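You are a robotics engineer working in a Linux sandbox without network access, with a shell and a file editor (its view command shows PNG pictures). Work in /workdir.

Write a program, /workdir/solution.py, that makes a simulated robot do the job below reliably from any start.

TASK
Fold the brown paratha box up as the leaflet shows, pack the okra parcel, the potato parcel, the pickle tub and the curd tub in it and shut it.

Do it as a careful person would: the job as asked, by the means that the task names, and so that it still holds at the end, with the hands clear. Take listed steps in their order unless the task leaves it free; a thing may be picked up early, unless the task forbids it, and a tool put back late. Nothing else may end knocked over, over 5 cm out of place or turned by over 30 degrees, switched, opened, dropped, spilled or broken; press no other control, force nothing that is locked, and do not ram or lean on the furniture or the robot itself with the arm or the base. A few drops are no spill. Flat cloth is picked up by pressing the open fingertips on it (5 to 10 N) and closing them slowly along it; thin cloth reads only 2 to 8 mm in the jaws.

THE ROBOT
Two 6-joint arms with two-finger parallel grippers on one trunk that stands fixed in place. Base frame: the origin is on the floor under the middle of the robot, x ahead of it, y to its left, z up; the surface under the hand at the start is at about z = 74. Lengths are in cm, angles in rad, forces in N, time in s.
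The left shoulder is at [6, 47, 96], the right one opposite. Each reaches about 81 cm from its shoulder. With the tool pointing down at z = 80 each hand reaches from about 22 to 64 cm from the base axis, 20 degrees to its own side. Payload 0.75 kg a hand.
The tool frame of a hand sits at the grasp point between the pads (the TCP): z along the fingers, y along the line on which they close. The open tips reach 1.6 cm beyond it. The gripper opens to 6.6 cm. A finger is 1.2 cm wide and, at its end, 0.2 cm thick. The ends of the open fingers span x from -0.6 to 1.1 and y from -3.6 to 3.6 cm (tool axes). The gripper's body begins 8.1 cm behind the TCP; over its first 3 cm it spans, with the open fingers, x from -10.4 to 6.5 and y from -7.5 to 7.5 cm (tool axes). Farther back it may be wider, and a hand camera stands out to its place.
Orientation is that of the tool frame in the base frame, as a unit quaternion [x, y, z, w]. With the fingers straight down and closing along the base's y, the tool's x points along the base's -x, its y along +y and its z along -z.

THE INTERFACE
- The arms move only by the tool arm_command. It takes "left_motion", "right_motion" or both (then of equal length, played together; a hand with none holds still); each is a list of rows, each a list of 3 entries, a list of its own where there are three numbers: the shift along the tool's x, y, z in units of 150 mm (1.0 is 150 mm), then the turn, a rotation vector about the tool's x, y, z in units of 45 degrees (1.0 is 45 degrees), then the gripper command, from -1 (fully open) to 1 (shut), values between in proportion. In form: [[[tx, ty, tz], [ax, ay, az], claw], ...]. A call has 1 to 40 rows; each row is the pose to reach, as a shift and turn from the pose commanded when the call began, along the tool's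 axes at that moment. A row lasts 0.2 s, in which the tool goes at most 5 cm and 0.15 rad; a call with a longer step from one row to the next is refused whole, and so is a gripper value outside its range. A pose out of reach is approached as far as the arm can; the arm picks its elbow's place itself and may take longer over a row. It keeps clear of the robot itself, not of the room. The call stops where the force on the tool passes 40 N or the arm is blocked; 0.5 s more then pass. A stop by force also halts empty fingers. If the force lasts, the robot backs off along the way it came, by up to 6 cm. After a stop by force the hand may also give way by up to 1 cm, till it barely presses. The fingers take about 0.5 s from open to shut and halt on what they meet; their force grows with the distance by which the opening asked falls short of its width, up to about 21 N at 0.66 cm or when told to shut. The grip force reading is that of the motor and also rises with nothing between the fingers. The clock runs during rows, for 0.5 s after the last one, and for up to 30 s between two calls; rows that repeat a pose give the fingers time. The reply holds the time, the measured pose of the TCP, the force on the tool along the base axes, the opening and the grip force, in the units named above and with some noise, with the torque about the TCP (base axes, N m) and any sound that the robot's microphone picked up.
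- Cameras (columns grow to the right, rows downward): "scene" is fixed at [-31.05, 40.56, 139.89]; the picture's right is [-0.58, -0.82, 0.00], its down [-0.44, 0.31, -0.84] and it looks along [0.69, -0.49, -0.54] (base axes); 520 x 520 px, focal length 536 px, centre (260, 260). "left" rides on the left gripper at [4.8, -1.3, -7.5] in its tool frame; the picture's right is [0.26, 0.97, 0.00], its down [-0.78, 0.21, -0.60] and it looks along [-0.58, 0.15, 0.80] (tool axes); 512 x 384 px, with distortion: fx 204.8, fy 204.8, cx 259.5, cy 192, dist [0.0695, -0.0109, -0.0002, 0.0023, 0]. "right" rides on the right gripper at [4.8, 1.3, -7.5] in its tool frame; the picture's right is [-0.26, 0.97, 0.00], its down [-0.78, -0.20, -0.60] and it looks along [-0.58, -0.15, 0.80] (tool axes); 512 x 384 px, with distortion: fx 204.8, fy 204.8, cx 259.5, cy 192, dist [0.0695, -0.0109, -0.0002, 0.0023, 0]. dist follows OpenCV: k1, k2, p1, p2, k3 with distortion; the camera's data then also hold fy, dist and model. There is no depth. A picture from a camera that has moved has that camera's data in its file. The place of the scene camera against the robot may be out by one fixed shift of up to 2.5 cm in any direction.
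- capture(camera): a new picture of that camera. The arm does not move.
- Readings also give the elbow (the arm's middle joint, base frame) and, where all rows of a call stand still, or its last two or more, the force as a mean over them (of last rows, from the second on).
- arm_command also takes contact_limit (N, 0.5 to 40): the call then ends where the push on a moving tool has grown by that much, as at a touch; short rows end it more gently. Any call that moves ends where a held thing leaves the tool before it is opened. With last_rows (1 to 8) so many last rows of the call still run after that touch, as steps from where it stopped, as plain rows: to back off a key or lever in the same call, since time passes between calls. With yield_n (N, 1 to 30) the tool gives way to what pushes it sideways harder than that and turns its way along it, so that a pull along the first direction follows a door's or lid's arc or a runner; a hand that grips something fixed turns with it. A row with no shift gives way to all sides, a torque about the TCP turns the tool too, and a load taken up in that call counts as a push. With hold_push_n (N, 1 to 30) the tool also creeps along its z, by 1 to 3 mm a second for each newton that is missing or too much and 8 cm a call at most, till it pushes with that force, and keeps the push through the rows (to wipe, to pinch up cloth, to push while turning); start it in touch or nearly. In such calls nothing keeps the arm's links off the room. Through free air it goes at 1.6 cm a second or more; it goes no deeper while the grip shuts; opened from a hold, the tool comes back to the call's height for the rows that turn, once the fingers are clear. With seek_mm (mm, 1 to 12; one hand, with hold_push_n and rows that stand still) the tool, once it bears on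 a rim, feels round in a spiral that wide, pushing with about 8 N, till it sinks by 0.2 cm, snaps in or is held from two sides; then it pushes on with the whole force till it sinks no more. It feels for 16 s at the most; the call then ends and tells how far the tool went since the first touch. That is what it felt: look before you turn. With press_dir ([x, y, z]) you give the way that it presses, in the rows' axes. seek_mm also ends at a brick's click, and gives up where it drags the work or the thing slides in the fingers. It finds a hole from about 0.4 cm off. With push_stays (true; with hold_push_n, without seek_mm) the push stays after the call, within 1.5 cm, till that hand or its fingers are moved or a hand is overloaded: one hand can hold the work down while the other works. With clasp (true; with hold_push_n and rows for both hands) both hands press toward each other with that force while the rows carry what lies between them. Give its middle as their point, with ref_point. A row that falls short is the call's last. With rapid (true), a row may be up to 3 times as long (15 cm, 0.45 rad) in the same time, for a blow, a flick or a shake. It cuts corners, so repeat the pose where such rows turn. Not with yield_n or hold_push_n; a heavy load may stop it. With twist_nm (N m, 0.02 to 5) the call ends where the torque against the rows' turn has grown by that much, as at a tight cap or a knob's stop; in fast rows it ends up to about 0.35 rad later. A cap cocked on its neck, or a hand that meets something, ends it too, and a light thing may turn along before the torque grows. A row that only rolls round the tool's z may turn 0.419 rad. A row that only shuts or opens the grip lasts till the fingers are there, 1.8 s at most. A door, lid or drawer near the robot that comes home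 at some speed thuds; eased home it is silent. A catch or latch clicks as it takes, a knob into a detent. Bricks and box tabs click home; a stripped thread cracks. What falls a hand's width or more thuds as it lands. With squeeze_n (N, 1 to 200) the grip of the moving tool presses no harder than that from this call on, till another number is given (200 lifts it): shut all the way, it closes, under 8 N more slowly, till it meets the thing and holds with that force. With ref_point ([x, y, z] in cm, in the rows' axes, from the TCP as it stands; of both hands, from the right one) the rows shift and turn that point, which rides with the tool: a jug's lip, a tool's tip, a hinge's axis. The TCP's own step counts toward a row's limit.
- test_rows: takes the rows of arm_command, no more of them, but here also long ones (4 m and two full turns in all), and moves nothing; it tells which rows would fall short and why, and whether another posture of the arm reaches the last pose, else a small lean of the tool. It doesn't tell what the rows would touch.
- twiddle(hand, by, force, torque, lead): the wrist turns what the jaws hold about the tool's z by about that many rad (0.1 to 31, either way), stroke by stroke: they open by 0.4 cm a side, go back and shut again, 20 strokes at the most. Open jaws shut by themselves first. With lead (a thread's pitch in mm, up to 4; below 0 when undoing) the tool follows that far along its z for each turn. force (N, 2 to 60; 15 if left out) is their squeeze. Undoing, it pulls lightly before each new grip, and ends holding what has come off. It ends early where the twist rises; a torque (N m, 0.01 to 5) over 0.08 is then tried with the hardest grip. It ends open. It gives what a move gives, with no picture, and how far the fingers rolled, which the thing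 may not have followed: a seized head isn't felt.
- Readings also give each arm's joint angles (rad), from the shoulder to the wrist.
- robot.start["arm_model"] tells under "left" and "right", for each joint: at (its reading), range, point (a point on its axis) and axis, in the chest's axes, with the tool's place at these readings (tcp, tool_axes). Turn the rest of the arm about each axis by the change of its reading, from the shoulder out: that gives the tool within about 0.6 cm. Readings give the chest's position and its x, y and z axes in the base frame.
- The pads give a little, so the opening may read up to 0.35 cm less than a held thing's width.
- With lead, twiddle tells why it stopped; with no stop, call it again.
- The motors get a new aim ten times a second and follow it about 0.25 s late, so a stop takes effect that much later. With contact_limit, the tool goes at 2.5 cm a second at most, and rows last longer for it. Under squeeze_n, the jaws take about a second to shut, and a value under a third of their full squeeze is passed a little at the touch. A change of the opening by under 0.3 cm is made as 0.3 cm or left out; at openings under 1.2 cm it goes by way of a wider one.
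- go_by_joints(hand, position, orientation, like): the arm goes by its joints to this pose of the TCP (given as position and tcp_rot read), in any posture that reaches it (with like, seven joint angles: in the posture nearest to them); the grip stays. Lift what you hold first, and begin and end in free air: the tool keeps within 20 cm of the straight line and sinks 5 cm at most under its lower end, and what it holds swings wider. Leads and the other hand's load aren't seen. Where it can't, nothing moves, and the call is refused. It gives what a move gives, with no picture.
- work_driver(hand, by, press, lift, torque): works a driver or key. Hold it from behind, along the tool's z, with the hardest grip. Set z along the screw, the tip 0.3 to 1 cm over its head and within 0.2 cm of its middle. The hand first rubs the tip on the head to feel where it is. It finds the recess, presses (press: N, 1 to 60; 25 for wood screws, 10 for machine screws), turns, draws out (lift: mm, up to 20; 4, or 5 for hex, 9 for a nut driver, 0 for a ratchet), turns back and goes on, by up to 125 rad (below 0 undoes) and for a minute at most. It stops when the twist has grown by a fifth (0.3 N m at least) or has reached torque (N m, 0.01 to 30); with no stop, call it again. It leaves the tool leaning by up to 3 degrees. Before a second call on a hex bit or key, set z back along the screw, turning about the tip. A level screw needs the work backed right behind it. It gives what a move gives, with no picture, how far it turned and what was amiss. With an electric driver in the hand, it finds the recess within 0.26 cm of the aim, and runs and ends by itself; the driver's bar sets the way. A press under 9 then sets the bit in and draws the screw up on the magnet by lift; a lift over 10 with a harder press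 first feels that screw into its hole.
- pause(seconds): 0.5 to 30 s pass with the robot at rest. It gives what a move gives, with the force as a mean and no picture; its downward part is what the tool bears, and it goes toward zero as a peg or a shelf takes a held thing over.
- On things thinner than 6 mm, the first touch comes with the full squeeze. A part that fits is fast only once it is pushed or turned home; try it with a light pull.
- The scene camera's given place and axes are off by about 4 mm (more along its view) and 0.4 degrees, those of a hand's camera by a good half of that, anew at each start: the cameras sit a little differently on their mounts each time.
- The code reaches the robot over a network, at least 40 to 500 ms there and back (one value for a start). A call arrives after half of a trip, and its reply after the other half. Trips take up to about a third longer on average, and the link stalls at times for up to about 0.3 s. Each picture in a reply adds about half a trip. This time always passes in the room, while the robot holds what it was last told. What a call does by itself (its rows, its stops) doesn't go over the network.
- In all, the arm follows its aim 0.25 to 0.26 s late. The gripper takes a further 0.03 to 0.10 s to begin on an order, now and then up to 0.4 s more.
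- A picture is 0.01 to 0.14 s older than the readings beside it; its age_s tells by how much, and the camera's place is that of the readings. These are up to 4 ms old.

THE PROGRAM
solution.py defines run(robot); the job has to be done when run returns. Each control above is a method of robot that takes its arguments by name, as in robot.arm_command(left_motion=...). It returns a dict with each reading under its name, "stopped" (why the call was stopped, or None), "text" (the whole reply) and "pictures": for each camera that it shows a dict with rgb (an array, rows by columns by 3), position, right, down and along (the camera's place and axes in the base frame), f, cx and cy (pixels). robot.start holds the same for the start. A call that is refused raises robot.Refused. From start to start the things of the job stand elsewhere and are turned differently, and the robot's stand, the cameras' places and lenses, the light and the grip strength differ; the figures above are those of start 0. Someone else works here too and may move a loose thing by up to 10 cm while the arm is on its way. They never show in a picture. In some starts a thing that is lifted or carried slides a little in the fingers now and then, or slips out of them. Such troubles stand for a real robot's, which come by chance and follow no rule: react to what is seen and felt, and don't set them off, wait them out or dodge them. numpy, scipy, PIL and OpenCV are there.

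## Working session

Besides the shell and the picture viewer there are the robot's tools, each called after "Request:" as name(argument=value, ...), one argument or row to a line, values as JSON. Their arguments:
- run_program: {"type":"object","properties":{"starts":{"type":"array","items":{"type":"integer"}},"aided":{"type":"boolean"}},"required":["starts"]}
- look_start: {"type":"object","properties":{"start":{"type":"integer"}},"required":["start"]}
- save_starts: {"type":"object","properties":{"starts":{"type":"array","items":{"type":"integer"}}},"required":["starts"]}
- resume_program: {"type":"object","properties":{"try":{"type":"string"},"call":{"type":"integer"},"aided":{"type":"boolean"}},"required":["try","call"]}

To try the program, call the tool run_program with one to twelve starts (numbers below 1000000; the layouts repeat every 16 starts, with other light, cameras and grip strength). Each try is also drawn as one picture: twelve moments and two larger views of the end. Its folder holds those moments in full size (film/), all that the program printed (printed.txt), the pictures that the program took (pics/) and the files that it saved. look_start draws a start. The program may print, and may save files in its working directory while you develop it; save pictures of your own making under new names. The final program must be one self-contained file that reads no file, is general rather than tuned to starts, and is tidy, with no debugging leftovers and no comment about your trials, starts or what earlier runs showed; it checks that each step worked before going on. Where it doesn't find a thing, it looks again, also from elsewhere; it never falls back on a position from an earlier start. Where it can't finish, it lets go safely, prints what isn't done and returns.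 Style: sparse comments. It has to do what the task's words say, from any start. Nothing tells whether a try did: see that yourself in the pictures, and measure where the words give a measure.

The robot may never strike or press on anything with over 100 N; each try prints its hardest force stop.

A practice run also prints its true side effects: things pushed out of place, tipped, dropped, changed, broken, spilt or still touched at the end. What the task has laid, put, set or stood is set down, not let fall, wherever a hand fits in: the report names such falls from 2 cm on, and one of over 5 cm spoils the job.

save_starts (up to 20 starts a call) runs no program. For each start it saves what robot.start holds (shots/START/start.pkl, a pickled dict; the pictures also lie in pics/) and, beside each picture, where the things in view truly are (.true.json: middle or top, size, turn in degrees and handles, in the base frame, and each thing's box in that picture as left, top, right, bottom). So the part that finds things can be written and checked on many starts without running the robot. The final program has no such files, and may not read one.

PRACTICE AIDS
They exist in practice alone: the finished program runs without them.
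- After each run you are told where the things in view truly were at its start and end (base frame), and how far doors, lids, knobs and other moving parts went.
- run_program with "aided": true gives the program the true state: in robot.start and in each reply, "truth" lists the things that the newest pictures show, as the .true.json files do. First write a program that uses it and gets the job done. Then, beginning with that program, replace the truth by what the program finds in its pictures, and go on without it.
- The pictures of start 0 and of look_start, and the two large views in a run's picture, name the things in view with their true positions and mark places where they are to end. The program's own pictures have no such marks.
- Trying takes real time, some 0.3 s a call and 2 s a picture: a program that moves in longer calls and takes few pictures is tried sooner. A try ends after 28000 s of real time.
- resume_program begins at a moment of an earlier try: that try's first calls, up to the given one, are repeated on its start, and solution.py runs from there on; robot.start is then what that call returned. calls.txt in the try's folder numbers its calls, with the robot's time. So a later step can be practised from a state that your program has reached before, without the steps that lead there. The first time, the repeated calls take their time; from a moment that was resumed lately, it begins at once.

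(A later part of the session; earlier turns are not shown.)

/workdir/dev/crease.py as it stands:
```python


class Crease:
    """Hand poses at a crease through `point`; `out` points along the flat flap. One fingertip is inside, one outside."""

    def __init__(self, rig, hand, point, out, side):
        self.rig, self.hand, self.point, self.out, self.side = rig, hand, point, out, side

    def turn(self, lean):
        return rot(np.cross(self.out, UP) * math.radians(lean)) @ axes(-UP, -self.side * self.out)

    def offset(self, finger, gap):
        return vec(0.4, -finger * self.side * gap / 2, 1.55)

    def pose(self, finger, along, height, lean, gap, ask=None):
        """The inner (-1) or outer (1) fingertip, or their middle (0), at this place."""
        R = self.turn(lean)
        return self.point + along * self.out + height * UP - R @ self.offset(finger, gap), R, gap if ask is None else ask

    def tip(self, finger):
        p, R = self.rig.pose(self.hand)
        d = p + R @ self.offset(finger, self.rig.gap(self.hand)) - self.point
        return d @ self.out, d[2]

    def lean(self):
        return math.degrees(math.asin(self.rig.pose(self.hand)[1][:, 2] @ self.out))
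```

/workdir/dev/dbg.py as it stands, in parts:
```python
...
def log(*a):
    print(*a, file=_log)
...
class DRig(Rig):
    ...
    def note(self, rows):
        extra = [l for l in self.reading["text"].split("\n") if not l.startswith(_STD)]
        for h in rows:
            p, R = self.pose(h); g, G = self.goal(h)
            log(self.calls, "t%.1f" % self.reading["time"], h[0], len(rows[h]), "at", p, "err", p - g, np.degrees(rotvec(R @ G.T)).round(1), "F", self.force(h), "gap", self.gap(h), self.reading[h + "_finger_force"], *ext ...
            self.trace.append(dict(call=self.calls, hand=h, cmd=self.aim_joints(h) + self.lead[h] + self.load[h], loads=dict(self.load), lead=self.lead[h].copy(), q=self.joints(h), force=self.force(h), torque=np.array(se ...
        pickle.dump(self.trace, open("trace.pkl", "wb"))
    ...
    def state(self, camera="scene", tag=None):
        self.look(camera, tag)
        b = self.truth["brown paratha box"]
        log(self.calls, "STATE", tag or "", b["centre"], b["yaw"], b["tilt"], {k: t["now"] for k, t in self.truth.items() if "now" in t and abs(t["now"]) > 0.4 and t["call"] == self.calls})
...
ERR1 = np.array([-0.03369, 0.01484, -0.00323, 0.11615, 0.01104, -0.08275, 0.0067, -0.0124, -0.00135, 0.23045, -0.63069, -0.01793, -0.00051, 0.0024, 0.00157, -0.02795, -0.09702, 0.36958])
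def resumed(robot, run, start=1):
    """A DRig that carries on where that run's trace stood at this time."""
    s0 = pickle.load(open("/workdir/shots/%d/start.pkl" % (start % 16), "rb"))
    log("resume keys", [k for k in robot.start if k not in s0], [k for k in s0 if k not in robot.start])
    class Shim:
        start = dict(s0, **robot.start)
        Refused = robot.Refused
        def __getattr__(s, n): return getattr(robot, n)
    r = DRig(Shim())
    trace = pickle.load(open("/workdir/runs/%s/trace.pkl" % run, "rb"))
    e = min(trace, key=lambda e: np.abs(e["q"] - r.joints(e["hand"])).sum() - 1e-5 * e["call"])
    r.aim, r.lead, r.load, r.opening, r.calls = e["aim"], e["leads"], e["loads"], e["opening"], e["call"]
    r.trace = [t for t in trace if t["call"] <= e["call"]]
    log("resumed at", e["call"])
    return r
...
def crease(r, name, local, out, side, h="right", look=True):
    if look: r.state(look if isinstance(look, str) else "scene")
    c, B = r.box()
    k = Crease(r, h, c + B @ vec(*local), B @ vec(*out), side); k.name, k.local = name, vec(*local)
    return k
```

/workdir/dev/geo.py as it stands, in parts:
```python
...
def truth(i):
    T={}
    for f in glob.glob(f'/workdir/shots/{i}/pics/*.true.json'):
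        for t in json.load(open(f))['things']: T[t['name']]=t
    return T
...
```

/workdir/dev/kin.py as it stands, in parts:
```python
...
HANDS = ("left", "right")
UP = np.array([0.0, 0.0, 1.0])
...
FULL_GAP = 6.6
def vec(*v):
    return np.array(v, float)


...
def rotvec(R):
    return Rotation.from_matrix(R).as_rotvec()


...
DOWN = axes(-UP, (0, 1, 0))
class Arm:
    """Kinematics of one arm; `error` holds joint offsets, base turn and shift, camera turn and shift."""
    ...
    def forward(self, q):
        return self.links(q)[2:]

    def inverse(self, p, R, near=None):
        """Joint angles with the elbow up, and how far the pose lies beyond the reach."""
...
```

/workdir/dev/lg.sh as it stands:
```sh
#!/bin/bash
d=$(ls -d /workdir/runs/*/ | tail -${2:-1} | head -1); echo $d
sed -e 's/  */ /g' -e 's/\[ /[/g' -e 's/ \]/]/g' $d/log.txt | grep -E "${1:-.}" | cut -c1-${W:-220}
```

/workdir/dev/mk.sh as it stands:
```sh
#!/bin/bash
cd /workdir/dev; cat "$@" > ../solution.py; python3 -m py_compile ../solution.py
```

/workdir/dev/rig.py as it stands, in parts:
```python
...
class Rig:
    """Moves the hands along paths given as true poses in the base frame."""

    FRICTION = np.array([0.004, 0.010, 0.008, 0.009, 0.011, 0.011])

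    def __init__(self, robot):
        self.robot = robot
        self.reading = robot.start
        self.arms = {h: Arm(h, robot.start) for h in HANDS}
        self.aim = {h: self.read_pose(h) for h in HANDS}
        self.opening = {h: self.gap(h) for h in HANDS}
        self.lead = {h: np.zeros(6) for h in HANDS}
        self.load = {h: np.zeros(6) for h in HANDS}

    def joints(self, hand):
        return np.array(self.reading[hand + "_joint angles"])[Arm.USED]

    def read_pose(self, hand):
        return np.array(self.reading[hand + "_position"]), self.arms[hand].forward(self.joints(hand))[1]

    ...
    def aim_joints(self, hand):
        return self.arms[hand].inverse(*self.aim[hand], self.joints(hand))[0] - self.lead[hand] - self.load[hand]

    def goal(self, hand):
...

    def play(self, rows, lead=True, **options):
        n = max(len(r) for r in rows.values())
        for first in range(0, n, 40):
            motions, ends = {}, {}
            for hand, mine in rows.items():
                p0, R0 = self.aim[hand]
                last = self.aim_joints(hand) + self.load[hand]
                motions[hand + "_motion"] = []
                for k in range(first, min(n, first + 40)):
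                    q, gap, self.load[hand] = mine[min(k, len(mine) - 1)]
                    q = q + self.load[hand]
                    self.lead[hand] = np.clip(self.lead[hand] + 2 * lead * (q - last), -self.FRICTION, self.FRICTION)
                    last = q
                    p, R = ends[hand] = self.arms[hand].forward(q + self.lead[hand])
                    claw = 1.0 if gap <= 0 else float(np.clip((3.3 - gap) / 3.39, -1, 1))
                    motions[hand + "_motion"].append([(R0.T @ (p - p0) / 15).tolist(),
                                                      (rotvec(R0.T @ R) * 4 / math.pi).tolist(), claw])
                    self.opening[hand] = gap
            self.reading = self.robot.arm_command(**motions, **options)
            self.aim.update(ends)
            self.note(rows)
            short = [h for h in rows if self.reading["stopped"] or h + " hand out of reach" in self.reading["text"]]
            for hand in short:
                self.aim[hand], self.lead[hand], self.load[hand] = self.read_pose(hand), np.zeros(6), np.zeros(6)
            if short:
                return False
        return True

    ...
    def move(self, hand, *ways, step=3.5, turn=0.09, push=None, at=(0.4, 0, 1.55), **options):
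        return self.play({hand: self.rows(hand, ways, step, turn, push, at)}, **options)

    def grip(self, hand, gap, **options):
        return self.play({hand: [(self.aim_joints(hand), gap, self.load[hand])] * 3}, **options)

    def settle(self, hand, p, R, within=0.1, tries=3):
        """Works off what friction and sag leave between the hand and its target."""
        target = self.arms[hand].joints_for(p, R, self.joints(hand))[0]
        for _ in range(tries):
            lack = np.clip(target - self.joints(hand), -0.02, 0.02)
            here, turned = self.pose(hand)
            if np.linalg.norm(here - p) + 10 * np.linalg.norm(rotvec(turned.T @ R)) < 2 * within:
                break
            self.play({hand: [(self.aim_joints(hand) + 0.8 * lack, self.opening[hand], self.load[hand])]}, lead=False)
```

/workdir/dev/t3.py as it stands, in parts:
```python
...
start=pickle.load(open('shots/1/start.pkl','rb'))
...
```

Request:
run_program(
  starts=[1],
  aided=true,
)

```text
start 1: the program ran to its end; ended at 102 s after 62 calls; force stops 9, the hardest at 58 N; side effects: none; picture: runs/026_start1/film.png
truly, at the start (base frame, cm): brown paratha box middle [32.5, -30.1, 74.1], turned -174.0 degrees; okra parcel middle [46.1, 9.1, 75.6], turned 133.0 degrees; brown paratha box inside top [32.5, -30.2, 74.2], turned -174.0 degrees; potato parcel middle [41.4, 14.1, 75.6], turned 135.0 degrees; pickle tub middle [37.4, 0.5, 75.8], turned 134.0 degrees; curd tub middle [32.4, 5.7, 75.8], turned 134.0 degrees; brown paratha box left side middle [44.7, -28.9, 74.1], turned to 0.0 degrees (shut 90.0, open 0.0); brown paratha box front wall middle [31.2, -17.6, 74.1], turned to -0.0 degrees (shut 90.0, open 0.0); brown paratha box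 left front ear middle [43.3, -16.3, 74.1], turned to -0.0 degrees (shut 90.0, open 0.0); brown paratha box wall top middle [30.9, -14.8, 74.1], turned to -0.0 degrees (shut 90.0, open 0.0); brown paratha box inner wall middle [30.6, -12.0, 74.1], turned to -0.0 degrees (shut 90.0, open 0.0); brown paratha box back wall middle [33.8, -42.6, 74.1], turned to -0.0 degrees (shut 90.0, open 0.0); brown paratha box right side middle [20.4, -31.4, 74.1], turned to 0.0 degrees (shut 90.0, open 0.0); brown paratha box left back ear middle [45.9, -41.3, 74.1], turned to 0.0 degrees (shut 90.0, open 0.0); order tray middle [40.3, 8.3, 74.6], turned 134.0 degrees; leaflet middle [65.2, -33.4, 87.3], turned -88.0 degrees
truly, at the end (base frame, cm): brown paratha box middle [30.3, -31.1, 74.1], turned -171.0 degrees; okra parcel middle [46.1, 9.1, 75.6], turned 133.0 degrees; brown paratha box inside top [30.3, -31.2, 74.2], turned -171.0 degrees; potato parcel middle [41.4, 14.1, 75.6], turned 135.0 degrees; pickle tub middle [37.4, 0.5, 75.8], turned 134.0 degrees; curd tub middle [32.4, 5.7, 75.8], turned 134.0 degrees; brown paratha box left side middle [42.3, -29.2, 74.1], turned to 0.1 degrees (shut 90.0, open 0.0); brown paratha box left front ear middle [40.3, -16.7, 74.1], turned to 0.7 degrees (shut 90.0, open 0.0); brown paratha box left back ear middle [44.2, -41.5, 74.2], turned to 1.1 degrees (shut 90.0, open 0.0); brown paratha box front wall middle [28.3, -18.6, 74.1], turned to 0.0 degrees (shut 90.0, open 0.0); brown paratha box wall top middle [27.9, -15.8, 74.1], turned to 0.0 degrees (shut 90.0, open 0.0); brown paratha box back wall middle [32.2, -43.5, 74.1], turned to -0.0 degrees (shut 90.0, open 0.0); brown paratha box inner wall middle [27.4, -13.1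, 74.1], turned to -0.0 degrees (shut 90.0, open 0.0); leaflet middle [65.2, -33.4, 87.3], turned -88.0 degrees; brown paratha box left lid wing middle [45.4, -54.2, 74.1], turned to 0.3 degrees (shut 90.0, open 0.0); brown paratha box lid middle [34.1, -55.5, 74.1], turned to 0.0 degrees (shut 90.0, open 0.0)
truly, parts that move: brown paratha box left side turns from 90 (shut) to 0 (open) degrees: 0 at the start, -0.2 to 0.7 on the way, 0.1 at the end; brown paratha box front wall turns from 90 (shut) to 0 (open) degrees: -0 at the start, -0 to 0.2 on the way, 0 at the end; brown paratha box left front ear turns from 90 (shut) to 0 (open) degrees: -0 at the start, -0 to 0.9 on the way, 0.7 at the end; brown paratha box wall top turns from 90 (shut) to 0 (open) degrees: -0 at the start, -0 to -0 on the way, 0 at the end; brown paratha box inner wall turns from 90 (shut) to 0 (open) degrees: -0 at the start, -0 to -0 on the way, -0 at the end; brown paratha box back wall turns from 90 (shut) to 0 (open) degrees: -0 at the start, -0 to 0.1 on the way, -0 at the end; brown paratha box right side turns from 90 (shut) to 0 (open) degrees: 0 at the start, 0 to 0.2 on the way, 0.1 at the end; brown paratha box left back ear turns from 90 (shut) to 0 (open) degrees: 0 at the start, 0 to 1.1 on the way, 1.1 at the end
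```

```bash
cd /workdir; dev/lg.sh '^T|stroke|STATE|stopped|reach|^[3-8] '
```

```text
/workdir/runs/026_start1/
2 STATE [32.5, -30.1, 74.1] -174.0 0 {}
3 t4.8 r 9 at [34.08 -39.99 76.6] err [0.14 0.01 0.05] [0. -0.3 0.7] F [0. 0.3 1.4] gap 6.3 0.0 | [32.5, -30.1, 74.1] -174.0 0 
4 t6.0 r 3 at [33.84 -40.02 75.74] err [-0.11 -0.02 0.02] [0.1 0. 0.7] F [-2.8 -1.8 18.5] gap 6.3 1.0 | [32.5, -30.1, 74.1] -174.0 0 
5 t7.3 r 5 at [34.22 -39.91 75.74] err [-3.68 -0.91 0.02] [-0. 2.1 5.2] F [-0.2 1.8 6.8] gap 6.3 0.0 stopped in row 4 (right hand): the force on the tool passed its limit at 40 N (the readings are from after the stop); t
6 t8.4 r 2 at [37.46 -39.02 81.4] err [-0.44 -0.02 -0.15] [-0.7 0.4 1.1] F [-0.1 0.3 -4.] gap 6.3 0.0 | [32.8, -30.0, 74.1] -174.0 0 
7 STATE [32.8, -30.0, 74.1] -174.0 0 {}
8 t13.4 r 20 at [44.11 -26.31 76.08] err [-0.74 0.01 -0.4] [-0.9 -0.1 1.8] F [-3.6 -1.4 1.3] gap 6.3 0.1 | [32.8, -30.0, 74.1] -174.0 0 
T 9 [-1.36 0.7] [4.96 0.18] lean -4.6 gap 6.34 1.6 flap -0.1 [7.5 2. 4.1] off 0.20 -174.0
T 13 [-0.93 0.15] [4.19 0.22] lean 0.8 gap 5.12 0.1 flap 0.1 [8.7 3.3 29.7] off -0.17 -174.0
T 14 [-0.95 0.17] [4.11 0.93] lean 8.6 gap 5.12 0.0 flap 0.1 [8. 2.8 20.9] off -0.17 -174.0
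T 15 [-0.96 0.21] [3.81 1.89] lean 19.5 gap 5.06 0.1 flap 0.1 [5.1 2.2 20.7] off -0.17 -174.0
T 16 [-1.07 0.17] [5.36 0.19] lean 0.2 gap 6.43 0.1 flap 0.7 [1.3 0.5 13.9] off 0.03 -174.0
18 STATE [32.0, -30.3, 74.1] -174.0 0 {'left side': 0.6, 'left front ear': 0.8, 'left back ear': 0.5}
T 21 [-1.51 0.13] [4.98 0.14] lean 0.1 gap 6.5 1.4 flap 0.1 [-1.6 -0.2 35.8] off 0.00 -174.0
stroke 0.6 inside 1.1 to 54.6
23 t41.5 r 5 at [42.83 -26.65 75.92] err [-0.19 0.08 -0.31] [-1.5 9.7 1.5] F [-3.6 -0.9 1.9] gap 6.37 0.1 stopped in row 2 (right hand): the force on the tool passed its limit at 43 N (the readings are from after the sto
T 23 [-1.61 0.36] [4.76 0.39] lean 0.2 gap 6.37 0.1 flap 0.1 [-3.6 -0.9 1.9] off 0.00 -174.0
24 t43.2 r 8 at [42.26 -26.72 76.32] err [-0.2 0.07 -0.45] [-1.6 11.1 1.1] F [-3.4 -1.9 1.7] gap 5.15 0.1 stopped in row 6 (right hand): the force on the tool passed its limit at 45 N (the readings are from after the sto
T 24 [-1.34 0.3] [3.71 1.31] lean 11.4 gap 5.15 0.1 flap 0.2 [-3.4 -1.9 1.7] off -0.11 -174.0
25 t44.8 r 9 at [41.88 -26.87 76.59] err [0.1 -0.01 -0.57] [-1.5 15.4 0.7] F [-1.9 -1.5 2.7] gap 5.12 0.1 stopped in row 5 (right hand): the force on the tool passed its limit at 58 N (the readings are from after the sto
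T 25 [-1.3 0.26] [3.52 2.] lean 19.8 gap 5.12 0.1 flap 0.2 [-1.9 -1.5 2.7] off 0.00 -174.0
26 t46.6 r 9 at [41.43 -26.96 76.75] err [0.27 -0.04 -0.59] [-2. 16.2 -0.1] F [-1.1 -0.1 -0.9] gap 4.61 0.1 stopped in row 5 (right hand): the force on the tool passed its limit at 48 N (the readings are from after the s
T 26 [-1.12 0.27] [2.89 2.54] lean 29.5 gap 4.61 0.1 flap 0.2 [-1.1 -0.1 -0.9] off 0.00 -174.0
T 27 [-1.17 0.14] [5.36 0.04] lean -0.9 gap 6.53 0.2 flap 0.4 [-1. -1.4 15.7] off 0.24 -173.0
29 STATE [31.6, -30.4, 74.1] -173.0 0 {'left front ear': 0.7, 'left back ear': 0.5}
T 32 [-1.32 0.17] [5.14 0.14] lean -0.2 gap 6.46 0.1 flap -0.2 [-3. -1.4 30.] off 0.00 -173.0
stroke 0.3 inside 1.1 to 54.3
T 34 [-1.25 0.15] [3.8 0.99] lean 9.4 gap 5.12 0.0 flap 0.1 [3.2 2.6 27.1] off 0.00 -173.0
T 35 [-1.27 0.19] [3.39 2.06] lean 21.9 gap 5.02 0.1 flap 0.1 [3.7 1.9 20.7] off 0.00 -173.0
T 36 [-1.37 0.21] [2.76 3.02] lean 34.3 gap 4.99 0.1 flap 0.2 [6.1 3.2 15.9] off 0.10 -173.0
T 37 [-1.39 0.18] [2.07 3.65] lean 45.1 gap 4.9 0.0 flap 0.2 [4.1 1.3 26.] off 0.10 -173.0
38 t67.2 r 10 at [40.44 -26.71 77.59] err [-2.25 -0.12 1.87] [5.8 -45.6 -0.1] F [1.1 1.2 -0.7] gap 6.02 0.0 stopped in row 2 (right hand): the force on the tool passed its limit at 42 N (the readings are from after the s
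T 38 [-1.34 0.34] [2.83 4.69] lean 46.2 gap 6.02 0.0 flap 0.2 [1.1 1.2 -0.7] off 0.00 -173.0
40 STATE [31.3, -30.6, 74.1] -172.0 0 {'left front ear': 0.7, 'left back ear': 1.1}
T 43 [-1.37 0.12] [5.06 0.1] lean -0.2 gap 6.43 0.0 flap -0.2 [-4.2 -2.8 39.] off 0.00 -172.0
stroke 0.2 inside 1.1 to 54.2
44 t75.0 r 3 at [42.35 -26.61 75.73] err [-0.34 -0.04 0.01] [0.7 0.1 -0.1] F [-0.2 -0.3 0.6] gap 6.14 0.8 stopped in row 1 (right hand): the force on the tool passed its limit at 41 N (the readings are from after the sto
T 45 [-0.96 0.19] [4.09 1.04] lean 9.6 gap 5.12 0.0 flap 0.1 [3.9 2.2 23.8] off 0.10 -172.0
T 46 [-0.98 0.21] [3.66 2.11] lean 22.2 gap 5.02 0.1 flap 0.1 [5.2 2.7 18.] off 0.10 -172.0
T 47 [-1.13 0.22] [2.97 3.07] lean 34.8 gap 4.99 0.1 flap 0.2 [6.8 1.4 16.6] off 0.21 -172.0
T 48 [-1.14 0.18] [2.31 3.66] lean 45.2 gap 4.9 0.1 flap 0.2 [3.7 1.2 27.1] off 0.21 -172.0
49 t82.7 r 10 at [40.25 -26.93 77.61] err [-2.22 -0.35 1.89] [6.5 -45.7 0.2] F [-0.2 0.1 1.5] gap 6.08 0.1 stopped in row 2 (right hand): the force on the tool passed its limit at 42 N (the readings are from after the st
T 49 [-1.1 0.34] [3.09 4.74] lean 46.4 gap 6.08 0.1 flap 0.2 [-0.2 0.1 1.5] off 0.10 -172.0
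51 STATE [30.8, -30.8, 74.1] -172.0 0 {'left front ear': 0.7, 'left back ear': 1.1}
T 54 [-1.4 0.14] [5.06 0.12] lean -0.1 gap 6.46 0.2 flap -0.1 [-6.1 -3.2 36.7] off 0.00 -172.0
stroke 0.4 inside 1.1 to 54.4
55 t90.7 r 3 at [41.83 -26.8 75.73] err [-0.36 -0.03 0.01] [0.3 0. 0.2] F [0.5 -0.1 1.6] gap 6.14 0.6 stopped in row 1 (right hand): the force on the tool passed its limit at 40 N (the readings are from after the stop); 
T 56 [-1.08 0.17] [4.12 1.08] lean 9.9 gap 5.28 0.0 flap 0.1 [5.5 3.7 22.2] off 0.00 -172.0
T 57 [-1.13 0.2] [3.7 2.17] lean 22.2 gap 5.22 0.1 flap 0.1 [4.6 0.4 20.6] off 0.00 -172.0
T 58 [-1.25 0.22] [2.7 2.95] lean 34.6 gap 4.8 0.1 flap 0.1 [5. 1.7 16.7] off 0.00 -172.0
T 59 [-1.31 0.18] [2.03 3.54] lean 45.2 gap 4.74 0.0 flap 0.1 [5.4 3.3 22.5] off 0.00 -172.0
T 60 [-1.17 0.18] [5.29 0.16] lean -0.2 gap 6.46 0.1 flap 0.1 [1. -0.4 11.] off 0.11 -172.0
62 STATE [30.3, -31.1, 74.1] -171.0 0 {'left front ear': 0.7, 'left back ear': 1.1}
```

```bash
cd /workdir/dev; cat > t4.py <<'EOF'
exec(open('kin.py').read())
import pickle,glob
np.set_printoptions(precision=1,suppress=True,linewidth=160)
s=pickle.load(open('../shots/1/start.pkl','rb')); a=Arm('right',s)
for run in ('026_start1','023_start1'):
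  t=pickle.load(open(f'../runs/{run}/trace.pkl','rb'))
  for e in t:
    if e['hand']=='right' and not np.any(e['loads']['right']) and np.any(e['lead']):
        print(run[:3],e['call'],e['q'].round(2).tolist(),'q-cmd',1000*(e['q']-e['cmd']),'lead',1000*e['lead'])
EOF
python t4.py; cat t3.py | head -50; ls ../runs/019_start4
```

```text
026 3 [0.3, 0.3, 2.35, -0.12, 0.48, 0.24] q-cmd [  4.3 -11.1  -7.3   7.8   6.7  -4.5] lead [ -4.   10.    8.   -9.  -11.   -7.1]
026 6 [0.31, 0.23, 2.19, -0.14, 0.72, 0.35] q-cmd [  5.4   8.2  19.4  -6.1 -10.3  -9.9] lead [  4. -10.  -8.  -9.  11.  11.]
026 8 [0.54, 0.66, 1.64, -0.09, 0.94, -1.14] q-cmd [ 10.4 -13.8  22.2 -17.2  -1.5   5.3] lead [  4.   10.    0.3  -1.1 -11.  -11. ]
026 9 [0.54, 0.64, 1.68, -0.08, 0.88, -1.13] q-cmd [  3.4  -0.9   2.9 -21.   -9.6  -1.8] lead [  4.  -10.    8.    4.8 -11.    3.6]
026 17 [0.56, 0.48, 1.74, -0.12, 0.94, -1.1] q-cmd [ 15.2  12.3  25.9 -16.1 -16.3  -4.9] lead [ -4. -10.  -8.   8.  11. -11.]
026 19 [0.56, 0.58, 1.79, -0.12, 0.76, -1.09] q-cmd [  9.8 -11.1  10.1 -16.3  -1.    3. ] lead [ -1.8  10.    8.    8.1 -11.   -8.9]
026 28 [0.54, 0.46, 1.75, -0.09, 0.93, -1.09] q-cmd [-4.5 19.1  7.7 13.8 -2.8  0.5] lead [ -4. -10.  -8.   8.  11. -11.]
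026 30 [0.55, 0.58, 1.79, -0.09, 0.76, -1.1] q-cmd [-5.4 -7.9 -5.4 13.3  7.3  2.2] lead [  4.   10.    8.    8.4 -11.  -11. ]
026 39 [0.56, 0.44, 1.8, -0.1, 0.91, -1.1] q-cmd [  0.7  -3.7  22.6   8.6 -16.9  -4.7] lead [ -4.  10.  -8.   9.  11. -11.]
026 41 [0.56, 0.58, 1.82, -0.09, 0.75, -1.13] q-cmd [ -0.6  -2.6   4.8  12.6  -0.3 -10.6] lead [ -3.1  10.    8.    9.  -11.  -11. ]
026 50 [0.56, 0.44, 1.81, -0.11, 0.9, -1.11] q-cmd [  7.7  -6.6  22.6  -5.4 -15.    5.7] lead [ -4.  10.  -8.   9.  11. -11.]
026 52 [0.56, 0.56, 1.84, -0.1, 0.74, -1.12] q-cmd [ 5.3 -6.5  4.5  1.5 -2.  -3.4] lead [ -3.9  10.    8.    9.  -11.  -11. ]
026 61 [0.56, 0.43, 1.81, -0.1, 0.91, -1.12] q-cmd [ 3.2 20.3  2.1  4.6  1.6 -3.8] lead [ -4.  -10.   -8.    7.9  11.  -11. ]
023 3 [0.39, 0.61, 1.71, -0.09, 0.89, -1.27] q-cmd [  2.5 -10.   -9.    4.5   6.4  -7.4] lead [ -4.   10.    0.2  -6.5 -11.  -11. ]
023 4 [0.39, 0.63, 1.72, -0.09, 0.88, -1.27] q-cmd [ 2.6 -9.  -7.1  3.3  4.4 -6.7] lead [ -4.   10.    0.2  -5.7 -11.  -11. ]
023 5 [0.4, 0.6, 1.77, -0.09, 0.85, -1.25] q-cmd [ -5.5  11.6 -15.5  -2.1   6.6  -1.3] lead [  4.  -10.    8.   -2.1 -11.   -0.6]
023 47 [0.44, 0.5, 1.96, -0.11, 0.66, -1.2] q-cmd [ 10.4 -12.6  10.8  -3.6 -16.1   1.5] lead [ -4.  10.  -8.   9.  11. -11.]
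023 48 [0.43, 0.51, 1.96, -0.11, 0.67, -1.22] q-cmd [  3.4  -5.6  10.8   1.4  -6.1 -12.5] lead [ -4.  10.  -8.   9.  11. -11.]
023 49 [0.43, 0.33, 1.94, -0.1, 0.89, -1.23] q-cmd [ 3.8 19.3 19.2 -4.4 -8.6 -7.5] lead [ -4. -10.  -8.   9.  11. -11.]
import pickle, sys, numpy as np, glob
sys.path.insert(0,'dev')
from kin import *
np.set_printoptions(precision=1, suppress=True, linewidth=200)
start=pickle.load(open('shots/1/start.pkl','rb'))
arm=Arm('right',start)
def jac(q):
    p,R=arm.forward(q); J=np.zeros((6,6))
    for i in range(6):
        d=np.zeros(6); d[i]=1e-5
        p1,R1=arm.forward(q+d); J[:3,i]=(p1-p)/1e-5/100; J[3:,i]=rotvec(R1@R.T)/1e-5
    return J
tr=[t for t in pickle.load(open(sys.argv[1]+'/trace.pkl','rb')) if t['hand']=='right']
last=tr[0]['q']
for t in tr:
    tau=jac(t['q']).T@np.r_[t['force'],t['torque']]
    I=[0,1,2,4]
    print(t['call'],'dq',((t['q']-last)*1000)[I].round(),'q-cmd',((t['q']-t['cmd'])*1000)[I].round(),'lead',(t['lead']*1000)[I].round(),'tau',tau[I]); last=t['q']
calls.txt
film
film.png
log.txt
pics
printed.txt
solution.py
trace.pkl
```

```bash
cd /workdir
python - <<'EOF'
s=open('dev/rig.py').read()
s=s[:s.index('    def settle')]+'''    def go(self, hand, *ways, within=0.15, **options):
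        """A move through free air that works off what friction and sag leave between the hand and its target."""
        if not self.move(hand, *ways, **options):
            return False
        target = self.aim_joints(hand)
        for _ in range(3):
            lack = target - self.joints(hand)
            p, R = self.pose(hand)
            if np.linalg.norm(p - ways[-1][0]) + 8 * np.linalg.norm(rotvec(R.T @ ways[-1][1])) < 2 * within:
                break
            lack = np.clip(lack, -0.03, 0.03) * (np.abs(lack) > 0.4 * within / self.LEVER)
            turned = lack * self.lead[hand] < 0
            lead = np.where(turned, 0.5 * np.sign(lack) * self.FRICTION, self.lead[hand])
            self.play({hand: [(target, self.opening[hand], self.load[hand])]}, shift=(lack, lead))
        return True
'''
s=s.replace('''    FRICTION = np.array([0.004, 0.010, 0.008, 0.009, 0.011, 0.011])
''','''    FRICTION = np.array([0.004, 0.010, 0.009, 0.006, 0.009, 0.007])
    LEVER = np.array([45.0, 45.0, 35.0, 15.0, 25.0, 8.0])
''')
s=s.replace('''        self.load = {h: np.zeros(6) for h in HANDS}
''','''        self.load = {h: np.zeros(6) for h in HANDS}
        self.sag = {h: np.zeros(6) for h in HANDS}
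''')
s=s.replace('''        return self.arms[hand].inverse(*self.aim[hand], self.joints(hand))[0] - self.lead[hand] - self.load[hand]
''','''        commanded = self.arms[hand].inverse(*self.aim[hand], self.joints(hand))[0]
        return commanded - self.lead[hand] - self.load[hand] - self.sag[hand]
''')
s=s.replace("def play(self, rows, lead=True, **options):","def play(self, rows, shift=None, **options):")
s=s.replace('''                motions[hand + "_motion"] = []
''','''                if shift:
                    self.sag[hand], self.lead[hand] = self.sag[hand] + shift[0], shift[1]
                motions[hand + "_motion"] = []
''')
s=s.replace("2 * lead * (q - last)","2 * (q - last)").replace("forward(q + self.lead[hand])","forward(q + self.lead[hand] + self.sag[hand])")
s=s.replace('''                self.aim[hand], self.lead[hand], self.load[hand] = self.read_pose(hand), np.zeros(6), np.zeros(6)
''','''                self.aim[hand] = self.read_pose(hand)
                self.lead[hand], self.load[hand], self.sag[hand] = np.zeros((3, 6))
''')
open('dev/rig.py','w').write(s)
s=open('dev/dbg.py').read()
s=s.replace("+ self.lead[h] + self.load[h], loads","+ self.lead[h] + self.load[h] + self.sag[h], sags=dict(self.sag), loads")
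s=s.replace('''    r.trace = [t for''','''    r.sag = e["sags"]
    r.trace = [t for''')
open('dev/dbg.py','w').write(s)
EOF
cat > dev/fold.py <<'EOF'


class Folder:
    """Folds flaps with one hand: one fingertip holds the card down, the other finger takes the flap's edge."""

    LEAN = 48

    def __init__(self, rig, hand):
        self.rig, self.hand = rig, hand
        self.push = np.zeros(3)

    def bear(self, k, ways, want, gain=0.5, **options):
        """Follows waypoints while the inner fingertip presses; the push is trimmed towards the wanted force."""
        rig = self.rig
        done = rig.move(self.hand, *ways, step=1.0, turn=0.06, push=want + self.push,
                        at=k.offset(-1, rig.gap(self.hand)), **options)
        if done:
            self.push = self.push + gain * (want + rig.force(self.hand))
        k.note()
        return done

    def stroke(self, k, width, rest, peak):
        rig, hand = self.rig, self.hand

        def edge(angle):
            a = math.radians(angle)
            return vec(width * math.cos(a) + 0.1 * math.sin(a), width * math.sin(a) - 0.1 * math.cos(a) + 0.1)

        out, depth = edge(rest)
        gap = min(6.4, out + 3.4)
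        low = depth < 1.5
        lean, height = (-6, -0.1) if low else (0, 0.8)
        rig.go(hand, k.pose(1, out + 1.1, depth + 2.5, lean, gap), k.pose(1, out + 1.1, height + 0.7, lean, gap), squeeze_n=200)
        rig.move(hand, k.pose(1, out + 1.1, height, lean, gap), k.pose(1, out - 0.6, height, lean, gap), step=0.45,
                 push=-3 * UP if low else None)
        k.note()
        k.point = k.point + (k.tip(1)[0] - out - 0.05) * k.out
        lean = -2.2 if depth < 0.9 else 0
        inside = rig.gap(hand) - out
        self.push = np.zeros(3)
        for force in (8, 18, 22):
            self.bear(k, [k.pose(-1, -inside, 0.17, lean, rig.gap(hand), gap)] * 2, -force * UP)
        inside, depth = -k.tip(-1)[0], depth - 0.17 - rig.gap(hand) * math.sin(math.radians(lean))
        slack = 1.0 if rest < 30 else 0.35
        ways = []
        for angle in np.arange(rest + 3, min(peak if rest > 2 else 22, 90 + self.LEAN) + 1, 3.0):
            reach = edge(angle) + (inside, -0.17)
            span, slope = np.linalg.norm(reach), math.degrees(math.atan2(reach[1], reach[0]))
            lean = slope - math.degrees(math.asin(min(1, depth / span)))
            if lean > self.LEAN and angle - self.LEAN < 50:
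                break
            lean = min(max(lean, 0), self.LEAN)
            gap = span * math.cos(math.radians(slope - lean))
            ways.append(k.pose(-1, -inside, 0.17, lean, gap, gap - slack))
            reached = angle
        log("stroke", rest, "inside %.1f" % inside, "to", reached)
        rig.grip(hand, ways[0][2], squeeze_n=11)
        for i in range(0, len(ways), 4):
            if not self.bear(k, ways[i:i + 4], -24 * UP - 4 * k.out, squeeze_n=13 if rest < 15 else 16 if rest < 30 else 200):
                reached = 0
                break
        if reached < 130:
            along, lean = k.tip(-1)[0], k.lean()
            rig.move(hand, k.pose(-1, along, 0.17, lean, FULL_GAP), k.pose(-1, along, 0.3, 0, FULL_GAP),
                     push=-6 * UP, at=k.offset(-1, FULL_GAP), squeeze_n=200)
            return rig.move(hand, k.pose(-1, along + 0.3, 2, 0, FULL_GAP), k.pose(-1, along + 0.3, 8, 0, FULL_GAP))

        def over(angle, radius, lean, gap):
            a = math.radians(angle)
            return k.pose(1, radius * math.cos(a) + 0.1 * math.sin(a), 0.1 + radius * math.sin(a) - 0.1 * math.cos(a), lean, gap)

        for angle, radius, lean, gap in ((140, 3.2, 32, 3.2), (145, 3.8, 20, 4.5), (155, 4.0, 10, 4.5), (peak, 4.0, 3, 4.5)):
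            a = math.radians(angle)
            rig.move(hand, over(angle, radius, lean, gap), step=0.6, turn=0.06, push=0.42 * angle / radius * (-math.sin(a) * k.out + math.cos(a) * UP), at=k.offset(1, gap))
            k.note()
        rig.move(hand, over(140, 4.4, 3, 6), over(115, 4.8, 3, 6), over(105, 7, 3, 6), step=1.0)
        k.note()
EOF
cat > dev/e12.py <<'EOF'
def run(robot):
    r = DRig(robot); h = "right"
    r.arms[h].error = ERR1
    r.move("left", ((25, 30, 105), DOWN))
    F = Folder(r, h)
    a = ("left side", (9.6, 2, 0), (1, 0, 0), 1)
    for i in range(5):
        k = crease(r, *a)
        rest = r.truth["left side"]["now"]
        if rest > 80 or (i and rest < 2): break
        F.stroke(k, 5.19, rest, 166)
    r.state("scene")
EOF
cd dev; ./mk.sh kin.py rig.py crease.py fold.py dbg.py e12.py
```

```text
(no output)
```

Request:
run_program(
  starts=[1],
  aided=true,
)

```text
start 1: the program ran to its end; ended at 130 s after 80 calls; force stops 0; side effects: order box is still touched; picture: runs/027_start1/film.png
truly, at the start (base frame, cm): brown paratha box middle [32.5, -30.1, 74.1], turned -174.0 degrees; okra parcel middle [46.1, 9.1, 75.6], turned 133.0 degrees; brown paratha box inside top [32.5, -30.2, 74.2], turned -174.0 degrees; potato parcel middle [41.4, 14.1, 75.6], turned 135.0 degrees; pickle tub middle [37.4, 0.5, 75.8], turned 134.0 degrees; curd tub middle [32.4, 5.7, 75.8], turned 134.0 degrees; brown paratha box left side middle [44.7, -28.9, 74.1], turned to 0.0 degrees (shut 90.0, open 0.0); brown paratha box front wall middle [31.2, -17.6, 74.1], turned to -0.0 degrees (shut 90.0, open 0.0); brown paratha box left front ear middle [43.3, -16.3, 74.1], turned to -0.0 degrees (shut 90.0, open 0.0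); brown paratha box wall top middle [30.9, -14.8, 74.1], turned to -0.0 degrees (shut 90.0, open 0.0); brown paratha box inner wall middle [30.6, -12.0, 74.1], turned to -0.0 degrees (shut 90.0, open 0.0); brown paratha box back wall middle [33.8, -42.6, 74.1], turned to -0.0 degrees (shut 90.0, open 0.0); brown paratha box right side middle [20.4, -31.4, 74.1], turned to 0.0 degrees (shut 90.0, open 0.0); brown paratha box left back ear middle [45.9, -41.3, 74.1], turned to 0.0 degrees (shut 90.0, open 0.0); order tray middle [40.3, 8.3, 74.6], turned 134.0 degrees; leaflet middle [65.2, -33.4, 87.3], turned -88.0 degrees
truly, at the end (base frame, cm): brown paratha box middle [18.0, -34.0, 74.1], turned -167.0 degrees; okra parcel middle [46.1, 9.1, 75.6], turned 133.0 degrees; potato parcel middle [41.4, 14.1, 75.6], turned 135.0 degrees; pickle tub middle [37.4, 0.5, 75.8], turned 134.0 degrees; curd tub middle [32.4, 5.7, 75.8], turned 134.0 degrees; brown paratha box left side middle [28.0, -31.8, 76.6], turned to 77.0 degrees (shut 90.0, open 0.0); brown paratha box left front ear middle [25.2, -19.4, 76.6], turned to -0.1 degrees (shut 90.0, open 0.0); brown paratha box left back ear middle [30.7, -44.0, 76.6], turned to 0.1 degrees (shut 90.0, open 0.0); brown paratha box front wall middle [15.3, -21.7, 74.1], turned to 0.3 degrees (shut 90.0, open 0.0); brown paratha box wall top middle [14.6, -19.0, 74.1], turned to -0.0 degrees (shut 90.0, open 0.0); brown paratha box back wall middle [20.8, -46.3, 74.1], turned to 0.1 degrees (shut 90.0, open 0.0); brown paratha box inner wall middle [14.0, -16.2, 74.1], turned to -0.0 degrees (shut 90.0, open 0.0); brown paratha box left lid wing middle [34.6, -56.1, 74.1], turned to 0.7 degrees (shut 90.0, open 0.0);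 brown paratha box lid middle [23.4, -58.2, 74.1], turned to -0.1 degrees (shut 90.0, open 0.0); leaflet middle [65.2, -33.4, 87.3], turned -88.0 degrees; order tray middle [40.3, 8.3, 74.6], turned 134.0 degrees
truly, parts that move: brown paratha box left side turns from 90 (shut) to 0 (open) degrees: 0 at the start, 0 to 143.9 on the way, 77 at the end; brown paratha box front wall turns from 90 (shut) to 0 (open) degrees: -0 at the start, -0 to 0.7 on the way, 0.3 at the end; brown paratha box left front ear turns from 90 (shut) to 0 (open) degrees: -0 at the start, -10.7 to 0.2 on the way, -0.1 at the end; brown paratha box wall top turns from 90 (shut) to 0 (open) degrees: -0 at the start, -0.1 to -0 on the way, -0 at the end; brown paratha box inner wall turns from 90 (shut) to 0 (open) degrees: -0 at the start, -0.1 to -0 on the way, -0 at the end; brown paratha box back wall turns from 90 (shut) to 0 (open) degrees: -0 at the start, -0 to 0.8 on the way, 0.1 at the end; brown paratha box right side turns from 90 (shut) to 0 (open) degrees: 0 at the start, 0 to 0.3 on the way, 0.2 at the end; brown paratha box left back ear turns from 90 (shut) to 0 (open) degrees: 0 at the start, -10.6 to 0.3 on the way, 0.1 at the end
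```

```bash
cd /workdir; dev/lg.sh '^T|stroke|STATE|stopped|reach|^[3-6] '
```

```text
/workdir/runs/027_start1/
2 STATE [32.5, -30.1, 74.1] -174.0 0 {}
3 t7.0 r 20 at [45.26 -26.3 76.5] err [0.22 0.07 0.02] [0.1 -0.4 0.4] F [-2.9 -1.3 0.9] gap 6.3 0.1 | [32.5, -30.1, 74.1] -174.0 0 
4 t8.8 r 6 at [43.87 -26.56 75.82] err [0.51 -0.02 0.05] [0.4 -0.7 -0.4] F [7.5 2.4 1.8] gap 6.34 2.0 | [32.4, -30.2, 74.1] -174.0 0 
T 4 [-1.12 0.57] [5.2 -0.01] lean -5.2 gap 6.34 2.0 flap -0.0 [7.5 2.4 1.8] off 0.11 -174.0
5 t10.1 r 3 at [43.78 -26.55 75.65] err [0.07 -0.04 0.06] [-0.3 -0.2 -0.5] F [1.3 0.6 8.8] gap 6.27 0.1 | [32.3, -30.2, 74.1] -174.0 0 
T 5 [-0.99 0.22] [5.28 -0.] lean -2.0 gap 6.27 0.1 flap -0.0 [1.3 0.6 8.8] off 0.05 -174.0
6 t11.2 r 2 at [43.8 -26.55 75.62] err [0.13 -0.04 0.02] [-0.2 -0.4 -0.5] F [-0.1 -0.1 24.8] gap 6.24 0.0 | [32.3, -30.2, 74.1] -174.0 0 
T 6 [-0.95 0.16] [5.29 -0.03] lean -1.8 gap 6.24 0.0 flap 0.0 [-0.1 -0.1 24.8] off 0.05 -174.0
T 7 [-0.95 0.17] [5.29 -0.02] lean -1.8 gap 6.24 0.0 flap 0.0 [-1.7 -2. 24.8] off 0.05 -174.0
stroke 0.0 inside 1.0 to 21.0
T 9 [-0.99 0.2] [5.04 1.02] lean 7.7 gap 6.08 11.4 flap 11.6 [8.5 2.5 14.4] off 0.05 -174.0
T 10 [-1. 0.21] [4.81 1.81] lean 15.4 gap 6.02 12.6 flap 20.8 [7.1 1.9 17.1] off 0.05 -174.0
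13 STATE [32.1, -30.2, 74.1] -174.0 0 {'left side': 4.5}
T 15 [-1.1 0.61] [5.21 0.04] lean -5.2 gap 6.34 1.4 flap 4.5 [7.2 3.1 2.] off 0.15 -173.0
T 16 [-1.07 0.2] [5.17 -0.02] lean -2.0 gap 6.24 0.1 flap 4.5 [1.6 0.7 8.2] off -0.02 -173.0
T 17 [-1.06 0.14] [5.17 -0.04] lean -1.7 gap 6.24 0.0 flap 4.5 [0.8 0.5 23.7] off -0.02 -173.0
T 18 [-1.06 0.14] [5.17 -0.03] lean -1.6 gap 6.24 0.2 flap 4.5 [0.2 -0.1 24.5] off -0.02 -173.0
stroke 4.5 inside 1.0 to 61.5
T 20 [-1.01 0.18] [5.04 1.04] lean 8.0 gap 6.11 11.3 flap 16.4 [9.1 2.7 13.7] off -0.02 -173.0
T 21 [-1.02 0.22] [4.71 2.07] lean 17.9 gap 6.02 11.1 flap 28.5 [5.7 2.1 16.4] off -0.02 -173.0
T 22 [-0.1 0.22] [4.47 2.6] lean 27.6 gap 5.15 4.4 flap 33.8 [6.8 1. 13.4] off 0.80 -173.0
T 23 [0.08 0.25] [3.9 3.26] lean 38.2 gap 4.86 3.8 flap 43.5 [4.6 0.7 24.4] off 0.91 -173.0
T 24 [0.04 0.29] [3.41 3.79] lean 46.1 gap 4.86 9.4 flap 51.3 [5.3 1.9 23.1] off 0.91 -173.0
27 STATE [31.1, -30.6, 74.1] -173.0 0 {'left side': 20.4}
T 29 [-1.66 0.5] [4.8 0.46] lean -0.3 gap 6.46 0.0 flap 20.3 [4. 2.2 -2.7] off 0.54 -172.0
T 30 [-1.66 0.15] [4.84 0.15] lean -0.0 gap 6.5 0.6 flap 19.2 [0.9 -0.1 16.8] off 0.06 -172.0
T 31 [-1.65 0.15] [4.81 0.14] lean -0.1 gap 6.46 0.5 flap 19.2 [-1.3 -1.1 20.4] off 0.06 -172.0
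T 32 [-1.66 0.14] [4.8 0.13] lean -0.1 gap 6.46 0.1 flap 19.2 [-0.6 -0.3 22.7] off 0.06 -172.0
stroke 20.4 inside 1.7 to 83.4
T 34 [-0.83 0.2] [4.65 1.04] lean 8.7 gap 5.54 5.1 flap 30.8 [8. 3.9 12.6] off 0.58 -172.0
T 35 [-0.85 0.24] [4.31 1.86] lean 17.5 gap 5.41 6.1 flap 41.7 [9.1 3. 12.9] off 0.58 -172.0
T 36 [-0.83 0.25] [3.85 2.56] lean 26.3 gap 5.22 6.0 flap 52.0 [8. 3.7 12.4] off 0.68 -172.0
T 37 [-0.72 0.23] [3.32 3.12] lean 35.6 gap 4.96 6.2 flap 61.9 [4.2 0.7 25.3] off 0.78 -172.0
T 38 [-0.06 0.3] [3.12 3.45] lean 44.7 gap 4.48 4.5 flap 66.3 [8.5 3.1 17.9] off 1.28 -172.0
T 39 [0.05 0.28] [3.05 3.56] lean 47.5 gap 4.45 8.8 flap 69.0 [5.3 0.9 23.9] off 1.38 -172.0
42 STATE [29.2, -31.1, 74.1] -172.0 0 {'left side': 33.9, 'back wall': 0.7, 'left lid wing': 0.8}
T 44 [-2.42 0.54] [4.14 0.52] lean -0.2 gap 6.56 0.3 flap 33.8 [4.1 2.2 -1.9] off 0.31 -172.0
T 45 [-2.33 0.17] [4.23 0.13] lean -0.3 gap 6.56 0.2 flap 31.9 [1.9 -0.6 14.8] off 0.04 -172.0
T 46 [-2.31 0.14] [4.12 0.1] lean -0.3 gap 6.43 5.3 flap 33.6 [-1.6 0.2 23.9] off 0.04 -172.0
T 47 [-2.31 0.15] [4.09 0.11] lean -0.4 gap 6.4 3.3 flap 34.4 [-1.7 -1. 23.6] off 0.04 -172.0
stroke 33.9 inside 2.4 to 138.9
T 49 [-2.35 0.21] [3.52 0.97] lean 7.5 gap 5.92 0.0 flap 50.1 [7.5 3.7 11.7] off 0.04 -172.0
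T 50 [-2.36 0.22] [3.29 1.78] lean 15.5 gap 5.86 0.2 flap 58.1 [6.2 4.1 13.6] off 0.04 -172.0
T 51 [-2.39 0.23] [2.64 2.32] lean 22.5 gap 5.44 0.2 flap 70.1 [4.9 0.8 16.7] off 0.04 -172.0
T 52 [-2.38 0.22] [1.93 2.72] lean 30.1 gap 4.99 0.0 flap 82.0 [6.3 3.9 14.6] off 0.14 -172.0
T 53 [-2.41 0.2] [0.82 2.73] lean 38.1 gap 4.1 0.0 flap 98.4 [2.7 0.2 31.9] off 0.04 -172.0
T 54 [-2.39 0.21] [0.19 2.79] lean 45.1 gap 3.65 0.0 flap 108.6 [3.4 1.5 24.1] off 0.04 -172.0
T 55 [-2.4 0.21] [-0.5 2.29] lean 47.6 gap 2.82 0.0 flap 119.9 [2.5 1.3 25.] off 0.05 -172.0
T 56 [-2.3 0.19] [-1.11 1.49] lean 47.6 gap 1.76 0.0 flap 132.7 [4.4 -0.3 23.4] off 0.09 -171.0
T 57 [-2.32 0.22] [-1.46 1.17] lean 48.0 gap 1.28 4.6 flap 143.9 [3.4 -1.6 26.3] off 0.09 -171.0
T 58 [-2.61 0.24] [0.01 1.78] lean 30.6 gap 3.04 0.2 flap 107.9 [3.8 -1.7 8.8] off 3.38 -170.0
T 59 [-3.05 0.24] [1.13 1.67] lean 19.0 gap 4.42 0.0 flap 88.4 [0.8 1.2 1.2] off 5.24 -168.0
T 60 [-3.77 0.25] [0.61 0.84] lean 7.7 gap 4.42 0.1 flap 87.2 [-1.1 -2.4 3.6] off 5.67 -168.0
T 61 [-3.71 0.2] [0.71 0.25] lean 0.7 gap 4.42 0.0 flap 80.6 [-1.9 -2.7 8.2] off 5.87 -168.0
T 62 [-1.66 6.62] [4.25 6.89] lean 2.6 gap 5.92 0.1 flap 77.1 [0.3 0.4 -3.3] off 5.97 -168.0
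63 STATE [23.0, -32.9, 74.1] -168.0 0 {'left side': 77.1, 'left lid wing': 0.8}
T 65 [-3.74 0.79] [0.87 0.78] lean -0.1 gap 4.61 0.4 flap 77.2 [3.1 2.5 -3.5] off 0.13 -167.0
T 66 [-3.79 0.18] [0.85 0.19] lean 0.1 gap 4.64 0.9 flap 77.2 [0.6 0.1 16.4] off -0.32 -167.0
T 67 [-3.81 0.17] [0.83 0.18] lean 0.1 gap 4.64 0.3 flap 77.3 [-1.2 0.1 19.7] off -0.32 -167.0
T 68 [-3.8 0.17] [0.81 0.18] lean 0.1 gap 4.61 0.0 flap 77.4 [-0.3 -0.6 20.8] off -0.32 -167.0
stroke 77.1 inside 3.5 to 137.1
T 70 [-3.76 0.19] [0.07 0.37] lean 2.7 gap 3.84 9.0 flap 101.2 [8.1 4.5 10.6] off -0.22 -167.0
T 71 [-2.41 0.19] [0.08 0.26] lean 1.7 gap 2.5 3.5 flap 93.3 [6.2 1.6 9.3] off 1.10 -166.0
T 72 [-1.81 0.18] [0.01 0.21] lean 0.8 gap 1.82 19.8 flap 95.2 [11.6 1.6 25.4] off 1.29 -166.0
T 73 [-0.84 0.19] [0.09 0.21] lean 1.3 gap 0.93 19.3 flap 100.3 [9. 2.8 12.4] off 2.06 -167.0
T 74 [-0.05 0.22] [0.01 0.23] lean 5.0 gap 0.06 32.9 flap 95.2 [8.1 2.4 13.8] off 2.61 -168.0
75 t125.0 r 9 at [28.24 -29.49 75.77] err [2.26 0.05 -0.43] [-4.7 20.5 -1.] F [7.2 2.5 11.9] gap 0.38 0.0 right hand out of reach, approached as far as the arm can: row 2 (row 2: the arm would meet the robot's body; shor
T 75 [-0.16 0.2] [0.22 0.26] lean 8.1 gap 0.38 0.0 flap 91.3 [7.2 2.5 11.9] off 3.02 -168.0
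76 t126.3 r 5 at [28.39 -29.42 75.99] err [2.63 0.44 -1.06] [-2. 11.1 -0.2] F [9.4 2.8 16.1] gap 3.33 0.2 right hand out of reach, approached as far as the arm can: row 1 (row 1: the arm would meet the robot's body; shor
T 76 [-0.41 0.2] [2.89 0.71] lean 8.7 gap 3.33 0.2 flap 77.1 [9.4 2.8 16.1] off 4.04 -168.0
77 t127.7 r 6 at [28.47 -29.38 76.07] err [3.07 0.55 -0.95] [0.3 1.1 -0.] F [8.4 2.6 17.2] gap 4.26 0.0 right hand out of reach, approached as far as the arm can: row 1 (row 1: the arm would meet the robot's body; short 
T 77 [-0.42 0.2] [3.79 0.87] lean 9.0 gap 4.26 0.0 flap 77.0 [8.4 2.6 17.2] off 4.39 -167.0
78 t128.6 r 6 at [28.46 -29.38 76.07] err [3.18 0.58 -0.52] [1.8 -5.8 -0.] F [8.4 2. 18.3] gap 4.26 0.1 right hand out of reach, approached as far as the arm can: row 1 (row 1: the arm would meet the robot's body; short 
T 78 [-0.33 0.2] [3.88 0.87] lean 9.0 gap 4.26 0.1 flap 77.0 [8.4 2. 18.3] off 4.49 -167.0
79 t129.5 r 11 at [28.47 -29.37 76.1] err [1.82 0.3 -6.18] [1.8 -5.7 -0.] F [8.7 0.1 17.] gap 4.58 0.0 right hand out of reach, approached as far as the arm can: row 1 (row 1: the arm would meet the robot's body; short b
T 79 [-0.38 0.21] [4.14 0.92] lean 9.0 gap 4.58 0.0 flap 77.0 [8.7 0.1 17.] off 4.59 -167.0
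80 STATE [18.0, -34.0, 74.1] -167.0 0 {'left side': 77.0, 'left lid wing': 0.7}
```

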